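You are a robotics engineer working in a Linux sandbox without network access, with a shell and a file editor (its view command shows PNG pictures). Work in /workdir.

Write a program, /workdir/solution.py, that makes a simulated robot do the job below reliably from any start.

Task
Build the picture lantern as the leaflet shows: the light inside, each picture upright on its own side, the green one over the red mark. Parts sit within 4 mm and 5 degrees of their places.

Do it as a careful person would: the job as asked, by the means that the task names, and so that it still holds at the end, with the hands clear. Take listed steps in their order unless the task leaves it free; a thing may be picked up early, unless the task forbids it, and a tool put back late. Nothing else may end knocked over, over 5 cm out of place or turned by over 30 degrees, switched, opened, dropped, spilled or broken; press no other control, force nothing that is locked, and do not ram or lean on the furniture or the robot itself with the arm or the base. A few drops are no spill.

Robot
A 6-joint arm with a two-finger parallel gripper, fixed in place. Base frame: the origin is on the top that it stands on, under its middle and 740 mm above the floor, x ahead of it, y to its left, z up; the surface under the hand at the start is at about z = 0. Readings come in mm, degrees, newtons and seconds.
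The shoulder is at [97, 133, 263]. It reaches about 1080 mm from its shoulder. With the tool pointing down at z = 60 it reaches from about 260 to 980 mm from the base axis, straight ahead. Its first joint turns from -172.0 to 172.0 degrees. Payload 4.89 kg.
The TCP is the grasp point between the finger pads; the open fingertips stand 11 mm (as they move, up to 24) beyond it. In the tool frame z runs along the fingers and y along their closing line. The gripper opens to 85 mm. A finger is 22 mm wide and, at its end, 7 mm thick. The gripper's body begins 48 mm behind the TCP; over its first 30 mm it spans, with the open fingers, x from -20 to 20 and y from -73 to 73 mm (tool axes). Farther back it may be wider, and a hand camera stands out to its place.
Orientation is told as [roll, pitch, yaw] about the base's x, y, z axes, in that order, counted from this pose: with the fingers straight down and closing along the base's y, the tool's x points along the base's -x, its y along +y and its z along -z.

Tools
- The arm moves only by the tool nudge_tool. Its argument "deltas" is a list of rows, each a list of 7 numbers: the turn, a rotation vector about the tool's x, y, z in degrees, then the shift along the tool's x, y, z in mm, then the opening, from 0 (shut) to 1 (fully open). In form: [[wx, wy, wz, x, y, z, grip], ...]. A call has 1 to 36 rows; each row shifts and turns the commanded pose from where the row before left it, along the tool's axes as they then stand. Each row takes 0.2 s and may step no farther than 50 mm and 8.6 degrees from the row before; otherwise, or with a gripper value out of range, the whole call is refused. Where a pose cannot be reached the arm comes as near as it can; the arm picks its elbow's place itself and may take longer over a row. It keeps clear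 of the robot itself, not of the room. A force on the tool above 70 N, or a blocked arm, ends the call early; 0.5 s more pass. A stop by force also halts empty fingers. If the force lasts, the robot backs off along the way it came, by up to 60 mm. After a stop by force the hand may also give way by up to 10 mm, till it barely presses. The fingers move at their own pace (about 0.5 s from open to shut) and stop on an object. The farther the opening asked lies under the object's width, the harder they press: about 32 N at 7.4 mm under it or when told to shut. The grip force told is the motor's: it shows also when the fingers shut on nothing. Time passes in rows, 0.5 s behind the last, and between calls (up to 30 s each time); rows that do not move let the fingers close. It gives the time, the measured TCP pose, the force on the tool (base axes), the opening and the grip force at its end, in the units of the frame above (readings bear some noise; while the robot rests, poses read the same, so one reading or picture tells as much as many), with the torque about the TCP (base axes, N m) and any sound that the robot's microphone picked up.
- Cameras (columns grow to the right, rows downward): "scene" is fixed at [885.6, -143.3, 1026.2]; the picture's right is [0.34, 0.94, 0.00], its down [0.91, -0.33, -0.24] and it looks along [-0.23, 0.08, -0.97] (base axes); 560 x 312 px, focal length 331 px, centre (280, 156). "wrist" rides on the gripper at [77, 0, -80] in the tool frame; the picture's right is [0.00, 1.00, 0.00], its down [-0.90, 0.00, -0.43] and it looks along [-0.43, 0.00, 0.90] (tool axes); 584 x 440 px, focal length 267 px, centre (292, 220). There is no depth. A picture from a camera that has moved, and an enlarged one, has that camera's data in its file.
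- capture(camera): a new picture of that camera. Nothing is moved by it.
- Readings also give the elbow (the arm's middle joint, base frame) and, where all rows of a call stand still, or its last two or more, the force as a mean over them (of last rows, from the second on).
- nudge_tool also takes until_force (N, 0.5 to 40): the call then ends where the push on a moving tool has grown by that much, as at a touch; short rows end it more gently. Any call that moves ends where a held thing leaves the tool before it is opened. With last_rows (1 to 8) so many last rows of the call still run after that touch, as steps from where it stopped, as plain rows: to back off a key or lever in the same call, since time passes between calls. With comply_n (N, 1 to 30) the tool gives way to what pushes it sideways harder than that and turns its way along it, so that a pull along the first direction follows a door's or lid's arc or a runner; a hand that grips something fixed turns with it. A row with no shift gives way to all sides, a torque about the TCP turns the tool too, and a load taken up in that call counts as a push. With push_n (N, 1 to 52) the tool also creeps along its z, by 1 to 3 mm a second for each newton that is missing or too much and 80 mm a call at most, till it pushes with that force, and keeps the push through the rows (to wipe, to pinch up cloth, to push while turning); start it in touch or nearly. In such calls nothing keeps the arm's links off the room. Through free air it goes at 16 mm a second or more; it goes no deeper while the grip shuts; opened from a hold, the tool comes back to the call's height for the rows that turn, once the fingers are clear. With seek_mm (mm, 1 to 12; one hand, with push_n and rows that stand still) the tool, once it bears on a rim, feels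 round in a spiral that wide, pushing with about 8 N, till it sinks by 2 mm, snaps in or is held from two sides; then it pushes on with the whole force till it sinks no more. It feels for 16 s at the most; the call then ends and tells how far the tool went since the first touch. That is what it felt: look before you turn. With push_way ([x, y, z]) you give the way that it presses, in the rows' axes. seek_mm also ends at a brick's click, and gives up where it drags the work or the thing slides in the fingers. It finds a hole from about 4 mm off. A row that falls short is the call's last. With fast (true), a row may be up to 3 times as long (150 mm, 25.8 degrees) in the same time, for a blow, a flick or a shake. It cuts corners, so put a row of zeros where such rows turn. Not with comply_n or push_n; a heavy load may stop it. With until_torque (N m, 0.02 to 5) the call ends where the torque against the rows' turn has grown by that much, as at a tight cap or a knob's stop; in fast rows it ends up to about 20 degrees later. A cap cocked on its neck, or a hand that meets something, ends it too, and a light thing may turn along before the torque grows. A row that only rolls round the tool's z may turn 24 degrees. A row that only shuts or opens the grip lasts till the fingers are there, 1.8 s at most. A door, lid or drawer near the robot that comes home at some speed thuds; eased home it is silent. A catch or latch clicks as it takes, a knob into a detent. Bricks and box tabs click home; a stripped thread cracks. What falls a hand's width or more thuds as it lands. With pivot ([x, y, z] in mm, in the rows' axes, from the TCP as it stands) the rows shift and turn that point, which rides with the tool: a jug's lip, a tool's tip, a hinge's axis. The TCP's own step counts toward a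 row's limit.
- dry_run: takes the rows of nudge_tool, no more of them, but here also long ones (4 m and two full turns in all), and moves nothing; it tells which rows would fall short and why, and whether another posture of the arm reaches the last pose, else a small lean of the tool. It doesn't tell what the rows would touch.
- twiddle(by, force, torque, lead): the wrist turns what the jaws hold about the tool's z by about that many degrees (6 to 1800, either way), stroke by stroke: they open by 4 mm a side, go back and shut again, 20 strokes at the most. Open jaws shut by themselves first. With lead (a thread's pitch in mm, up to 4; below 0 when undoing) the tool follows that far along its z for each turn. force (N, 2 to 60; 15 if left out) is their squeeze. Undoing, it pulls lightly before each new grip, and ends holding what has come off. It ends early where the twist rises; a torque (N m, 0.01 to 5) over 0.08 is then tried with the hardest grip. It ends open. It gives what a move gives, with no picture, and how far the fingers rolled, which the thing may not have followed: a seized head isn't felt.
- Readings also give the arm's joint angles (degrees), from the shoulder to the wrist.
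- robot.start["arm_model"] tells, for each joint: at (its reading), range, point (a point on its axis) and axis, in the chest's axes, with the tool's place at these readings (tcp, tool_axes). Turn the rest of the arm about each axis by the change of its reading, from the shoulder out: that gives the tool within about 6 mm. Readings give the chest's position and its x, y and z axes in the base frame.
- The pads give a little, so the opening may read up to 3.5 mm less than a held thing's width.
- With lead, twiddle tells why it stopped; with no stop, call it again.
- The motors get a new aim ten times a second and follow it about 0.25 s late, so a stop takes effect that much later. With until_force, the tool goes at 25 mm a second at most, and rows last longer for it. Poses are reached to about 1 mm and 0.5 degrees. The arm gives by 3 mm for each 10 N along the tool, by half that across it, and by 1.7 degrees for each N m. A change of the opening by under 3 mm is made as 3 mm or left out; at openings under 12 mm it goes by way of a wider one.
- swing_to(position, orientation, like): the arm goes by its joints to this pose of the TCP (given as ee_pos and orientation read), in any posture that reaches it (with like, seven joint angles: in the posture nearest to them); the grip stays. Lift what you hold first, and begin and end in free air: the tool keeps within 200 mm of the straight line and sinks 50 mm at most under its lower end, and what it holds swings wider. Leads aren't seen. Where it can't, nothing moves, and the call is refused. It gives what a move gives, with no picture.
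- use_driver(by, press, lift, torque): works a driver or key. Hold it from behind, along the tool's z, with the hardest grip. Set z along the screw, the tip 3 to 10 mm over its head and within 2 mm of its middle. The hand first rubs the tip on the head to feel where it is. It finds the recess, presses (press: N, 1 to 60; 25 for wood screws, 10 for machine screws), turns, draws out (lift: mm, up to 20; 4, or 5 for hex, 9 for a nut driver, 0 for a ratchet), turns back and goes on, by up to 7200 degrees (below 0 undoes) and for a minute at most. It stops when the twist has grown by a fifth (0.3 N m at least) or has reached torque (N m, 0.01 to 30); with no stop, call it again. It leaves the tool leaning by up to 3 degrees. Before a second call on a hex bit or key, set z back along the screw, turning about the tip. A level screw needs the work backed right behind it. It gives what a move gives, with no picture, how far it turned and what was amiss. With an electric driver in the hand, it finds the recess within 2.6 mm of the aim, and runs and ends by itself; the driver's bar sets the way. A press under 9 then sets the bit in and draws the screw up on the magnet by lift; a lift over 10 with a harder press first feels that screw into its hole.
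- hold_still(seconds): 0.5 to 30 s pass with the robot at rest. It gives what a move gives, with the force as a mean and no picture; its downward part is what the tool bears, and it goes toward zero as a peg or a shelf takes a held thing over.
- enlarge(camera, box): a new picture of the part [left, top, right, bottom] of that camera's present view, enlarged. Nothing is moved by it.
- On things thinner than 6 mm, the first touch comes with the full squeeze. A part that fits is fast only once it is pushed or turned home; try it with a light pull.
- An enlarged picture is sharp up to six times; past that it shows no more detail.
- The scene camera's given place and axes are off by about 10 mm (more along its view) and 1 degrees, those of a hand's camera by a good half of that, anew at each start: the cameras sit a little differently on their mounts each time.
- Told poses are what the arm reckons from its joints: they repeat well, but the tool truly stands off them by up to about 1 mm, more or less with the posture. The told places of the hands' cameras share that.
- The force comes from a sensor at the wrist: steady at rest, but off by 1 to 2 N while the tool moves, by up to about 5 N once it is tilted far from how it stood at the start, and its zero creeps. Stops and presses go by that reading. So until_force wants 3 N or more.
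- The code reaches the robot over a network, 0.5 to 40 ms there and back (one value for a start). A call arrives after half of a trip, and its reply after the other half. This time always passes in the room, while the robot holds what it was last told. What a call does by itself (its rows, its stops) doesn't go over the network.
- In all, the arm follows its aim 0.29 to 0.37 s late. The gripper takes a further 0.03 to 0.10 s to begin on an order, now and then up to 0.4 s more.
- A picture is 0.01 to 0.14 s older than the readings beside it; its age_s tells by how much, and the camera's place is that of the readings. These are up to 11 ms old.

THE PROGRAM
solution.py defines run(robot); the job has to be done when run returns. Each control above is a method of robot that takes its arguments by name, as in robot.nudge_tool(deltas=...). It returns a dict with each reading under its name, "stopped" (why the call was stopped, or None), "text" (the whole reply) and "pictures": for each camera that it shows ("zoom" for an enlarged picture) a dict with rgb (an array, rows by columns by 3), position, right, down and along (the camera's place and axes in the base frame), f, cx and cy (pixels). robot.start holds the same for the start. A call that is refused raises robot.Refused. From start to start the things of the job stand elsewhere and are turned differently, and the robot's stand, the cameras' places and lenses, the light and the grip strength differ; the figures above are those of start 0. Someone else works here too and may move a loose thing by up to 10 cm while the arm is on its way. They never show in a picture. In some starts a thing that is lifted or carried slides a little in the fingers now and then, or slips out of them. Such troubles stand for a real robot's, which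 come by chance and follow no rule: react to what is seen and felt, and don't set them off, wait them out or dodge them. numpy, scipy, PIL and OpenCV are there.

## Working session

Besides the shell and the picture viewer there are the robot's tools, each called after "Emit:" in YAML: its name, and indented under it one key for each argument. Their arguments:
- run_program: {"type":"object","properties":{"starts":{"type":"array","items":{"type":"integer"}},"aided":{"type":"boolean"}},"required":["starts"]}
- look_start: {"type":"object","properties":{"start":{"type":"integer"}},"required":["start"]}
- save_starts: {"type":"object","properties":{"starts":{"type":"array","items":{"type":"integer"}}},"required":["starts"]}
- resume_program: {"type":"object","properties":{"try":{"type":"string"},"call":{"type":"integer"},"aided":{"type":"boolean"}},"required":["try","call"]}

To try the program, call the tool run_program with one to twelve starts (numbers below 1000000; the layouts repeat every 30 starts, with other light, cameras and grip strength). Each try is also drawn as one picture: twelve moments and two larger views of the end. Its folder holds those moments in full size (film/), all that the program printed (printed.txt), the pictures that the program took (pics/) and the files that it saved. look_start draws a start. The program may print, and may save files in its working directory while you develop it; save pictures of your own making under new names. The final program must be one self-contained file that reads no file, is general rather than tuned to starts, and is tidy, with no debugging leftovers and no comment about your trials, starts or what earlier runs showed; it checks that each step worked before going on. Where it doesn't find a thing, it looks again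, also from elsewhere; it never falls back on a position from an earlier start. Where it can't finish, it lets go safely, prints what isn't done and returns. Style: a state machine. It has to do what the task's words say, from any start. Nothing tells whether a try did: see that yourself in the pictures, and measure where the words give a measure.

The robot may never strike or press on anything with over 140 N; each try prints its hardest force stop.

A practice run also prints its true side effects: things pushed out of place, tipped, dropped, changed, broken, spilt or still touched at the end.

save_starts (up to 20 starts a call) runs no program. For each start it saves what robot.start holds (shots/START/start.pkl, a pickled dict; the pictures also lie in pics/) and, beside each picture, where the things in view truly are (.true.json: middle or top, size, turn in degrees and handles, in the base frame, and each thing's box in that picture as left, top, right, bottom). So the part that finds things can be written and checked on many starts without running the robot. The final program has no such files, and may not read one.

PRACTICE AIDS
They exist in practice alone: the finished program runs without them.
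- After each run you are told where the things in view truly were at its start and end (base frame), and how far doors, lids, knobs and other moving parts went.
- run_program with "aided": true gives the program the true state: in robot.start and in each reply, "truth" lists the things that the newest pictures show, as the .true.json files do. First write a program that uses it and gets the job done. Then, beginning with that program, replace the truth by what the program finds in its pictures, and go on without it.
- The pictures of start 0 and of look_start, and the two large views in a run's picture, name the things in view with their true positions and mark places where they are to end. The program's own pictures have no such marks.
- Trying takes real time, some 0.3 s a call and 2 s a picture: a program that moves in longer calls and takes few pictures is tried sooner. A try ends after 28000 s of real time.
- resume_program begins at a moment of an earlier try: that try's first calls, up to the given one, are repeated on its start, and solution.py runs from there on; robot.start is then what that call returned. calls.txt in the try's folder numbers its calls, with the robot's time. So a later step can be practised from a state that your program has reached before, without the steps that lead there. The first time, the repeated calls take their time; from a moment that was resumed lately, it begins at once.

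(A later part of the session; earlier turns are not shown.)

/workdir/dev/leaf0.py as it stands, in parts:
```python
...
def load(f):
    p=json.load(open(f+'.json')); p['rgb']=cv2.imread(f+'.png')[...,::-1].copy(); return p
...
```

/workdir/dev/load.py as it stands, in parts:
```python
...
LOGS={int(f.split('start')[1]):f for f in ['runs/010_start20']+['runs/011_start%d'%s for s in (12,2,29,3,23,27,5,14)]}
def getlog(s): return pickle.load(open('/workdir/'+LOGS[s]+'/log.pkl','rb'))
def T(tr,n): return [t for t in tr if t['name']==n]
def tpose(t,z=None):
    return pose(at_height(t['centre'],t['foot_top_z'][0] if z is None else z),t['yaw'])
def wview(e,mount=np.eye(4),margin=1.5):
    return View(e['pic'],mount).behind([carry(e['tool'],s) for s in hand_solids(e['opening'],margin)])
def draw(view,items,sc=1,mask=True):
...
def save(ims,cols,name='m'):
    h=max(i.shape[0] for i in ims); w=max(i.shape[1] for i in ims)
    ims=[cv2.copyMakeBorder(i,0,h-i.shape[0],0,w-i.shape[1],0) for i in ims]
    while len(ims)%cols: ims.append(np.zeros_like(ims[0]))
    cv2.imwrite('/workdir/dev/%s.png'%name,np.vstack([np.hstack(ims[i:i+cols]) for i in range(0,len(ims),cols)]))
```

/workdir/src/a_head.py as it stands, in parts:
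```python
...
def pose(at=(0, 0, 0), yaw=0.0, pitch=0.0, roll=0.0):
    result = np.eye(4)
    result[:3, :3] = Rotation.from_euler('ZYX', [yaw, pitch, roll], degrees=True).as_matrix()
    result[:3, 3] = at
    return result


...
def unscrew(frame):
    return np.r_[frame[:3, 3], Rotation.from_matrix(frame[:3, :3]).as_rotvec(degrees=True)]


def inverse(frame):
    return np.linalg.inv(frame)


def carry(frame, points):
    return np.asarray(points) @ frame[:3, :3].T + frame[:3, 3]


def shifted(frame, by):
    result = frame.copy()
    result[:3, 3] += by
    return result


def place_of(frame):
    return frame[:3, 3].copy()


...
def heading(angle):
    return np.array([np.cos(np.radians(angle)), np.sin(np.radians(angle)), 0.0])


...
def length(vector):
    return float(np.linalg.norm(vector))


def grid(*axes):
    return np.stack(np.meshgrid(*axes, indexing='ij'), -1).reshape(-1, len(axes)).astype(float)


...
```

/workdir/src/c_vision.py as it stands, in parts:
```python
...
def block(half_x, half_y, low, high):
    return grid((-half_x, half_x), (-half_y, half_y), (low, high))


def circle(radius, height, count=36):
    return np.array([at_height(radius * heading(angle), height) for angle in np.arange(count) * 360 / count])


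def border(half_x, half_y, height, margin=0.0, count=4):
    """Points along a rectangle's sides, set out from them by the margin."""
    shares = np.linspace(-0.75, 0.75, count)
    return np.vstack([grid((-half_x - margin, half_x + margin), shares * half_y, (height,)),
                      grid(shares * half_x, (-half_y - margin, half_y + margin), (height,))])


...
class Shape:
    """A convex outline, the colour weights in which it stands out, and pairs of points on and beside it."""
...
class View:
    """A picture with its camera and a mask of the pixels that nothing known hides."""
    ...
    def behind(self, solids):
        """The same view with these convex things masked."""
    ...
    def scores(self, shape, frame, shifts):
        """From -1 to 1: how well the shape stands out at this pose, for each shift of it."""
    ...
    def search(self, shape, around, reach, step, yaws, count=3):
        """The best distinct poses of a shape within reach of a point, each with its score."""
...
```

View /workdir/dev/m.png

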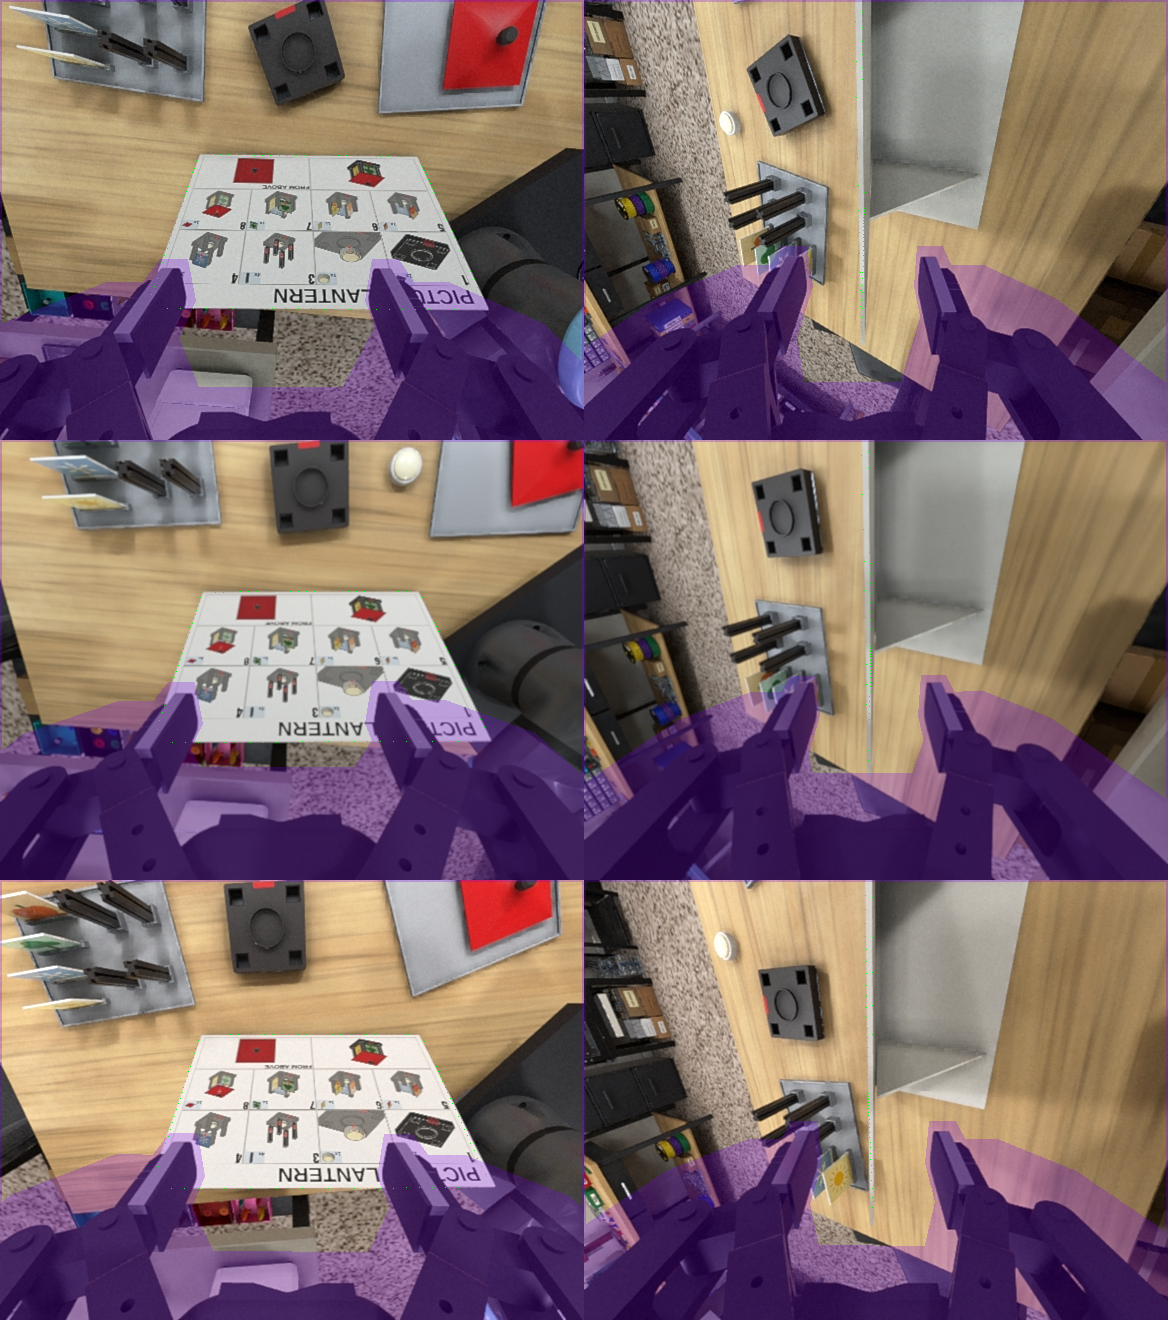

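```bash
cd /workdir && cat > src/d_things.py <<'E'


# ------------------------------------------------------------------ things
# Each thing's frame lies under its middle, at its foot.

def rounded_square(half, radius, heights):
    corner = [(half - radius) * (X + Y) + radius * heading(angle) for angle in (0, 45, 90)]
    return np.vstack([carry(pose(Z * height, yaw), corner) for height in heights for yaw in (0, 90, 180, 270)])


BOARD = pose((0, -20.5, 136), roll=59.3)
LEAFLET = Shape(carry(BOARD, grid((-210, 210), (-150, 150), (0,))), WHITE, carry(BOARD, border(210, 150, 0, -14, 10)),
                carry(BOARD, border(210, 150, 0, 18, 10)), contrast=0.3, period=360)
LEAFLET_BULK = np.vstack([LEAFLET.corners, grid((-210, 210), (-97, 97), (0,))])
BASE = Shape(rounded_square(63, 4, (0, 26)), DARK, border(63, 63, 26, -8), border(63, 63, 14, 13), 0.8, sunk=True)
TRAY = Shape(block(130, 100, 0, 9.5), GREY, border(130, 100, 6, -10, 6), border(130, 100, 4, 12, 6), 0.3, 180, sunk=True)
LIGHT = Shape(np.vstack([circle(24.9, 2.6), circle(24.9, 16.7), circle(21.3, 22)]), WHITE,
              circle(15, 22, 12), circle(36, 10, 12), contrast=0.3)
ROOF = Shape(block(66, 66, 8, 11.5), RED, border(66, 66, 16, -10), border(66, 66, 10, 10), contrast=0.7)
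POST = Shape(block(10, 10, 0, 120), DARK)
PANEL = Shape(block(39, 1.5, 0, 90), WHITE, period=180)
E
cat > dev/t6.py <<'E'
exec(open('dev/load.py').read())
ims=[]
for s in range(30):
    st=pickle.load(open('shots/%d/start.pkl'%s,'rb')); tr=json.load(open(glob.glob('shots/%d/pics/*scene.true.json'%s)[0]))
    tr=tr if isinstance(tr,list) else tr['things']
    v=View(st['pictures']['scene']); t=time.time()
    c=v.search(LEAFLET,np.array([500,0,0.]),600,20,np.arange(0,360,7.5),2)
    m=fit(v,LEAFLET,c[0][1],(30,30,20,2,2,10),25)
    L=T(tr,'leaflet')
    print(s,[round(float(x[0]),2) for x in c],unscrew(inverse(tpose(L[0],0))@c[0][1])[[0,1,5]] if L else place_of(c[0][1]),round(m.support,2),unscrew(inverse(tpose(L[0],0))@m.frame)[[0,1,5]] if L else '',round(time.time()-t,1))
    ims.append(cv2.resize(draw(v,[(LEAFLET,c[0][1])],2,False),None,fx=.3,fy=.3,interpolation=cv2.INTER_AREA))
save(ims,5)
E
python3 dev/t6.py
```

```text
0 [0.79, 0.69] [ -6.97 -17.65  -2.5 ] 0.92 [  9.42 -13.27  -0.55] 0.7
1 [0.86, 0.71] [12.28  2.47  2.5 ] 0.97 [ 1.66  6.38 -0.35] 0.7
2 [0.77, 0.57] [28.41 -6.14 -0.5 ] 0.85 [20.26  3.39 -1.35] 0.7
3 [0.8, 0.65] [ -1.   -10.77  -1.5 ] 0.87 [ -8.53 -11.39   0.79] 0.7
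4 [1.0, 0.55] [21.03 16.43 -1.5 ] 0.99 [ 8.79 23.04 -0.36] 0.7
5 [0.85, 0.64] [ 17.97 -10.91  -4.  ] 0.99 [ 12.65 -13.22  -1.55] 0.7
6 [0.98, 0.64] [-20.04 -27.63  -3.5 ] 1.0 [-17.2  -19.87  -0.38] 0.7
7 [0.95, 0.58] [460. 310.   0.] 1.0  0.7
8 [0.84, 0.66] [520. -40.   0.] 0.98  0.7
9 [0.95, 0.56] [28.28 22.63  0.  ] 1.0 [10.06 19.05  0.37] 0.7
10 [0.94, 0.54] [27.61 -1.64  1.  ] 0.98 [26.3   0.45 -0.26] 0.7
11 [0.83, 0.58] [-23.33 -16.26   0.  ] 0.86 [-11.94 -14.4    1.13] 0.8
12 [0.71, 0.56] [-29.91  13.1   -2.25] 0.78 [-20.8    8.58  -0.19] 0.7
13 [0.77, 0.54] [22.71  2.04 -2.  ] 0.86 [ 9.45 17.29  0.17] 0.8
14 [0.87, 0.67] [  3.32 -28.23  -6.5 ] 1.0 [  2.71 -14.59  -1.49] 0.7
15 [0.83, 0.54] [ 6.84 -4.61 -3.  ] 0.99 [  3.87 -13.73  -0.02] 0.7
16 [1.0, 0.57] [-2.12 10.61  0.  ] 1.0 [ 1.19 15.05  0.63] 0.7
17 [0.98, 0.55] [ 3.   -1.01  0.5 ] 1.0 [-0.71  1.6   0.63] 0.7
18 [0.96, 0.57] [ 9.55  3.85 -1.5 ] 0.97 [ 9.26  1.82 -1.31] 0.7
19 [0.78, 0.66] [ 14.96 -20.06   1.5 ] 1.0 [11.08  1.91  0.32] 0.8
20 [0.88, 0.69] [  3.81 -21.33  -3.  ] 0.98 [  7.02 -12.79  -0.33] 0.7
21 [0.97, 0.59] [ -7.86 -23.05  -0.5 ] 1.0 [  0.74 -14.58   0.63] 0.8
22 [0.93, 0.63] [-4.32 13.54  4.5 ] 0.99 [-6.52 14.87  1.49] 0.7
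23 [0.71, 0.61] [ 3.07  2.76 -0.25] 0.82 [ 3.   12.24  0.1 ] 0.8
24 [0.73, 0.55] [-28.5  -23.08  -2.5 ] 0.88 [-25.05 -20.43   0.68] 0.7
25 [0.77, 0.54] [  9.   -17.47  -3.  ] 0.95 [10.31 -9.37 -0.74] 0.8
26 [0.98, 0.61] [ 0.97 -4.91  3.  ] 1.0 [-9.72  0.56  0.73] 0.7
27 [0.84, 0.6] [-5.8   2.53 -4.5 ] 0.84 [-4.67 -0.81 -0.76] 0.8
28 [0.78, 0.64] [-31.7   -6.92   1.  ] 0.9 [-26.65  -7.16   0.71] 0.7
29 [0.92, 0.54] [ 8.21 -3.56  2.5 ] 0.99 [ 6.51  7.73 -0.33] 0.8
```

View /workdir/dev/m.png

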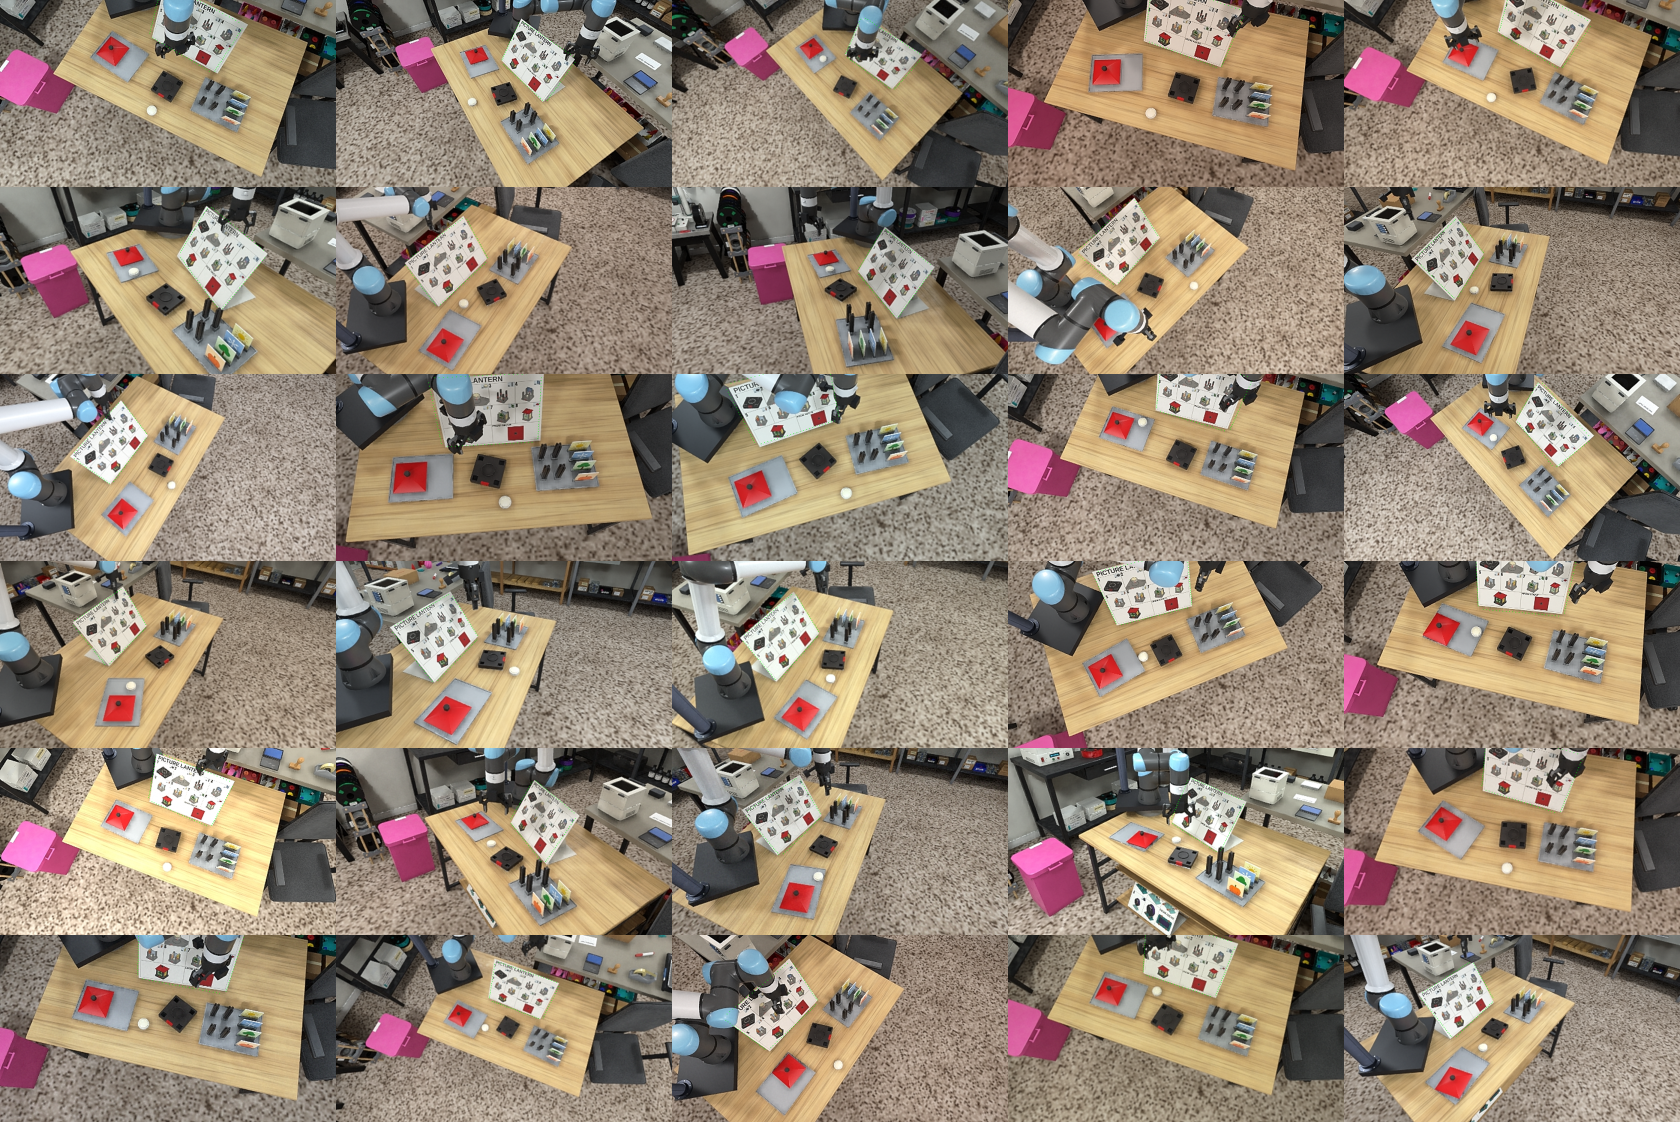

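```bash
cd /workdir && cat > dev/t7.py <<'E'
exec(open('dev/load.py').read())
K=pickle.load(open('dev/K.pkl','rb'))
def best(v,shape,around,reach,step,dyaw,spread,err):
    out=[]
    yaws=np.arange(0,shape.period,dyaw)
    for sc,f in v.search(shape,around,reach,step,yaws,3):
        m=fit(v,shape,f,spread,err); out.append((round(float(sc),2),round(float(v.scores(shape,m.frame,np.zeros((1,3)))[0]),2),round(float(m.support),2),m))
    return out
for s in LOGS:
    log=getlog(s); mount,fr=K[s]; v=wview(log[2],mount); tr=log[2]['truth']; t=time.time()
    L=T(log[0]['truth'],'leaflet')[0]; Lf=shifted(tpose(L,0),heading(L['yaw']+15)*130)
    v=v.behind([carry(Lf,LEAFLET_BULK*[1.05,1.1,1.05])]); c=place_of(fr)
    print(s)
    o=best(v,ROOF,c,600,10,15,(20,20,0,0,0,10),12); print('  roof',[x[:3] for x in o],place_of(o[0][3].frame)-place_of(tpose(T(tr,'lantern roof')[0],0)))
    roof=o[0][3].frame
    o=best(v,TRAY,c,600,10,6,(20,20,0,0,0,10),12); print('  tray',[x[:3] for x in o],[place_of(x[3].frame)[:2].round() for x in o])
    o=best(v,LIGHT,c,600,6,90,(20,20,0,0,0,0),8); print('  puck',[x[:3] for x in o],place_of(o[0][3].frame)-place_of(tpose(T(tr,'puck light')[0],0)),round(time.time()-t,1))
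E
python3 dev/t7.py
```

```text
20
  roof [(0.98, 1.0, 1.0), (0.47, 0.44, 0.4), (0.41, 0.31, 0.34)] [-2.61 -1.25  0.  ]
  tray [(1.0, 1.0, 1.0), (1.0, 0.95, 1.0), (0.66, 0.64, 0.59)] [array([ 330., -239.]), array([741., 155.]), array([ -37., -137.])]
  puck [(1.0, 1.0, 1.0), (0.82, 0.71, 0.63), (0.82, 0.63, 0.18)] [-1.33 -0.29  0.  ] 1.3
12
  roof [(1.0, 1.0, 1.0), (0.44, 0.42, 0.42), (0.37, 0.31, 0.37)] [-0.56 -1.9   0.  ]
  tray [(1.0, 1.0, 1.0), (0.98, 0.96, 0.99), (0.58, 0.6, 0.79)] [array([ 390., -175.]), array([762., 241.]), array([ -20., -155.])]
  puck [(1.0, 1.0, 1.0), (0.84, 0.83, 0.37), (0.81, 0.83, 0.47)] [ 2.55 -0.33  0.  ] 1.2
2
  roof [(1.0, 1.0, 1.0), (0.44, 0.39, 0.44), (0.39, 0.33, 0.38)] [-2.08 -0.75  0.  ]
  tray [(1.0, 0.87, 1.0), (0.97, 0.95, 0.99), (0.65, 0.65, 0.45)] [array([ 304., -266.]), array([750., 163.]), array([ 299., -232.])]
  puck [(0.91, 0.9, 0.95), (0.88, 0.52, 0.47), (0.87, 0.6, 0.39)] [-2.15 -0.78  0.  ] 1.0
29
  roof [(0.99, 1.0, 1.0), (0.41, 0.39, 0.4), (0.38, 0.34, 0.39)] [-3.16 -2.32  0.  ]
  tray [(0.99, 0.98, 1.0), (0.73, 0.6, 0.89), (0.67, 0.67, 0.81)] [array([720., 282.]), array([ 300., -196.]), array([ -26., -162.])]
  puck [(1.0, 1.0, 1.0), (0.92, 0.85, 0.53), (0.84, 0.82, 0.45)] [-1.49 -0.5   0.  ] 1.1
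3
  roof [(1.0, 1.0, 1.0), (0.44, 0.45, 0.4), (0.43, 0.4, 0.37)] [-0.39 -2.09  0.  ]
  tray [(1.0, 0.95, 1.0), (0.97, 0.95, 0.97), (0.64, 0.66, 0.43)] [array([ 363., -239.]), array([799., 218.]), array([759., 219.])]
  puck [(1.0, 1.0, 1.0), (0.89, 0.73, 0.42), (0.77, 0.6, 0.39)] [ 1.43 -1.15  0.  ] 1.0
23
  roof [(1.0, 1.0, 1.0), (0.49, 0.45, 0.49), (0.46, 0.44, 0.41)] [-1.95  0.12  0.  ]
  tray [(0.98, 0.96, 0.99), (0.88, 0.73, 1.0), (0.63, 0.61, 0.48)] [array([749., 371.]), array([335., -80.]), array([711., 377.])]
  puck [(1.0, 1.0, 1.0), (0.83, 0.85, 0.58), (0.83, 0.72, 0.34)] [-0.65  0.75  0.  ] 1.1
27
  roof [(1.0, 1.0, 1.0), (0.45, 0.47, 0.42), (0.38, 0.38, 0.42)] [-3.61 -1.9   0.  ]
  tray [(0.98, 0.95, 0.99), (0.93, 0.49, 1.0), (0.67, 0.64, 0.48)] [array([786., 194.]), array([ 373., -213.]), array([  -2., -119.])]
  puck [(1.0, 1.0, 1.0), (0.84, 0.4, 0.29), (0.82, 0.73, 0.58)] [-1.62 -1.77  0.  ] 1.0
5
  roof [(0.97, 1.0, 1.0), (0.46, 0.44, 0.5), (0.45, 0.29, 0.36)] [-4.43 -2.02  0.  ]
  tray [(1.0, 0.97, 1.0), (0.98, 0.94, 0.98), (0.7, 0.66, 0.98)] [array([ 364., -171.]), array([776., 261.]), array([776., 303.])]
  puck [(0.92, 0.76, 0.36), (0.9, 0.9, 1.0), (0.86, 0.62, 0.45)] [252.58 444.22   0.  ] 1.1
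14
  roof [(0.99, 1.0, 1.0), (0.48, 0.45, 0.43), (0.46, 0.27, 0.25)] [-2.55 -3.21  0.  ]
  tray [(1.0, 0.99, 1.0), (0.98, 0.97, 1.0), (0.57, 0.53, 0.44)] [array([ 413., -181.]), array([813., 224.]), array([495., -56.])]
  puck [(0.9, 0.86, 1.0), (0.84, 0.37, 0.34), (0.79, 0.77, 0.5)] [-2.25 -3.57  0.  ] 1.1
```

```bash
cd /workdir && cat > dev/t8.py <<'E'
exec(open('dev/load.py').read())
st=pickle.load(open('shots/0/start.pkl','rb')); print(st['arm_model'])
out=[]
for s in range(30):
    st=pickle.load(open('shots/%d/start.pkl'%s,'rb')); tr=json.load(open(glob.glob('shots/%d/pics/*scene.true.json'%s)[0]))
    tr=tr if isinstance(tr,list) else tr['things']
    col=np.array(st['arm_model']['point'][0][:2]); r=lambda n:[round(length(np.array(t['centre'][:2])-col)) for t in T(tr,n)]
    out.append((s,col.round().tolist(),st['chest position'][2],max(r('picture panel')),max(r('grooved post')),r('lantern roof'),r('puck light'),r('lantern base'),np.round(st['ee_pos']).tolist(),round(st['orientation'][2])))
for o in out: print(*o)
log=pickle.load(open('runs/006_start0/log.pkl','rb'))
save([e['pic']['rgb'][...,::-1] for e in log[14:18]],2)
E
python3 dev/t8.py
```

```text
{'at': [-15.48, 2.03, 0.0, 106.28, 108.35, 90.01, -15.51], 'range': [[-170.0, 170.0], [-95.0, 112.0], [0.0, 0.0], [2.0, 164.0], [-66.0, 273.0], [-170.0, 170.0], [-175.0, 175.0]], 'point': [[60.0, 0.0, 0.0], [96.8, 133.0, 0.0], [96.8, 133.0, 0.0], [76.4, 2.7, 424.8], [435.1, -96.6, 301.6], [468.9, 25.8, 301.6], [565.4, -0.9, 201.7]], 'axis': [[0.0, 0.0, 1.0], [0.2669, 0.9637, 0.0], [0.0, 0.0, 0.0], [0.2669, 0.9637, 0.0], [-0.2669, -0.9637, 0.0], [-0.9637, 0.2669, -0.0007], [0.0006, -0.0004, -1.0]], 'slides': [False, False, False, False, False, False, False], 'tcp': [565.5, -1.0, 59.7], 'tool_axes': [[-1.0, -0.0005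, -0.0006], [-0.0005, 1.0, -0.0004], [0.0006, -0.0004, -1.0]]}
0 [60.0, 0.0] 263.0 835 735 [361] [656] [542] [566.0, -1.0, 323.0] 0
1 [60.0, 0.0] 263.1 849 750 [363] [647] [529] [496.0, 348.0, 288.0] 0
2 [60.0, 0.0] 263.0 802 706 [362] [358] [503] [521.0, 36.0, 343.0] 0
3 [60.0, 0.0] 262.9 862 763 [396] [604] [545] [614.0, 231.0, 354.0] 0
4 [60.0, 0.0] 262.9 929 825 [403] [664] [625] [502.0, -148.0, 260.0] 0
5 [60.0, 0.0] 263.0 854 751 [334] [416] [546] [390.0, 310.0, 258.0] 0
6 [60.0, 0.0] 263.0 835 735 [355] [377] [538] [345.0, 334.0, 288.0] 0
7 [60.0, 0.0] 263.0 927 822 [338] [406] [545] [542.0, -120.0, 282.0] 0
8 [60.0, 0.0] 263.0 889 786 [308] [765] [504] [303.0, -507.0, 354.0] 0
9 [60.0, 0.0] 263.0 854 752 [379] [395] [561] [295.0, 344.0, 354.0] 0
10 [60.0, 0.0] 263.1 922 820 [397] [680] [642] [479.0, 334.0, 276.0] 0
11 [60.0, 0.0] 262.9 898 796 [341] [666] [531] [552.0, 39.0, 275.0] 0
12 [60.0, 0.0] 263.0 831 728 [369] [677] [491] [588.0, 203.0, 257.0] 0
13 [60.0, 0.0] 263.0 839 738 [343] [310] [556] [615.0, 220.0, 353.0] 0
14 [60.0, 0.0] 263.0 878 777 [394] [443] [553] [496.0, -57.0, 313.0] 0
15 [60.0, 0.0] 263.1 921 820 [425] [444] [623] [502.0, 407.0, 258.0] 0
16 [60.0, 0.0] 263.0 844 743 [368] [632] [551] [534.0, 4.0, 341.0] 0
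17 [60.0, 0.0] 263.0 811 710 [332] [467] [526] [609.0, 253.0, 353.0] 0
18 [60.0, 0.0] 263.0 810 708 [333] [402] [491] [611.0, 247.0, 353.0] 0
19 [60.0, 0.0] 262.9 794 690 [283] [309] [457] [600.0, 290.0, 353.0] 0
20 [60.0, 0.0] 263.0 794 695 [358] [645] [492] [383.0, 230.0, 303.0] 0
21 [60.0, 0.0] 263.0 860 758 [364] [454] [546] [646.0, -36.0, 326.0] 0
22 [60.0, 0.0] 263.0 803 703 [395] [441] [462] [584.0, 55.0, 310.0] 0
23 [60.0, 0.0] 262.9 865 759 [329] [376] [537] [614.0, 140.0, 256.0] 0
24 [60.0, 0.0] 263.1 766 666 [330] [586] [458] [519.0, 211.0, 316.0] 0
25 [60.0, 0.0] 263.0 810 708 [335] [465] [502] [580.0, 152.0, 292.0] 0
26 [60.0, 0.0] 263.3 884 779 [309] [436] [523] [288.0, 421.0, 340.0] 0
27 [60.0, 0.0] 262.8 845 744 [371] [630] [529] [448.0, 124.0, 257.0] 0
28 [60.0, 0.0] 262.9 859 758 [375] [386] [555] [444.0, 5.0, 334.0] 0
29 [60.0, 0.0] 263.0 810 710 [337] [368] [448] [340.0, 500.0, 305.0] 0
```

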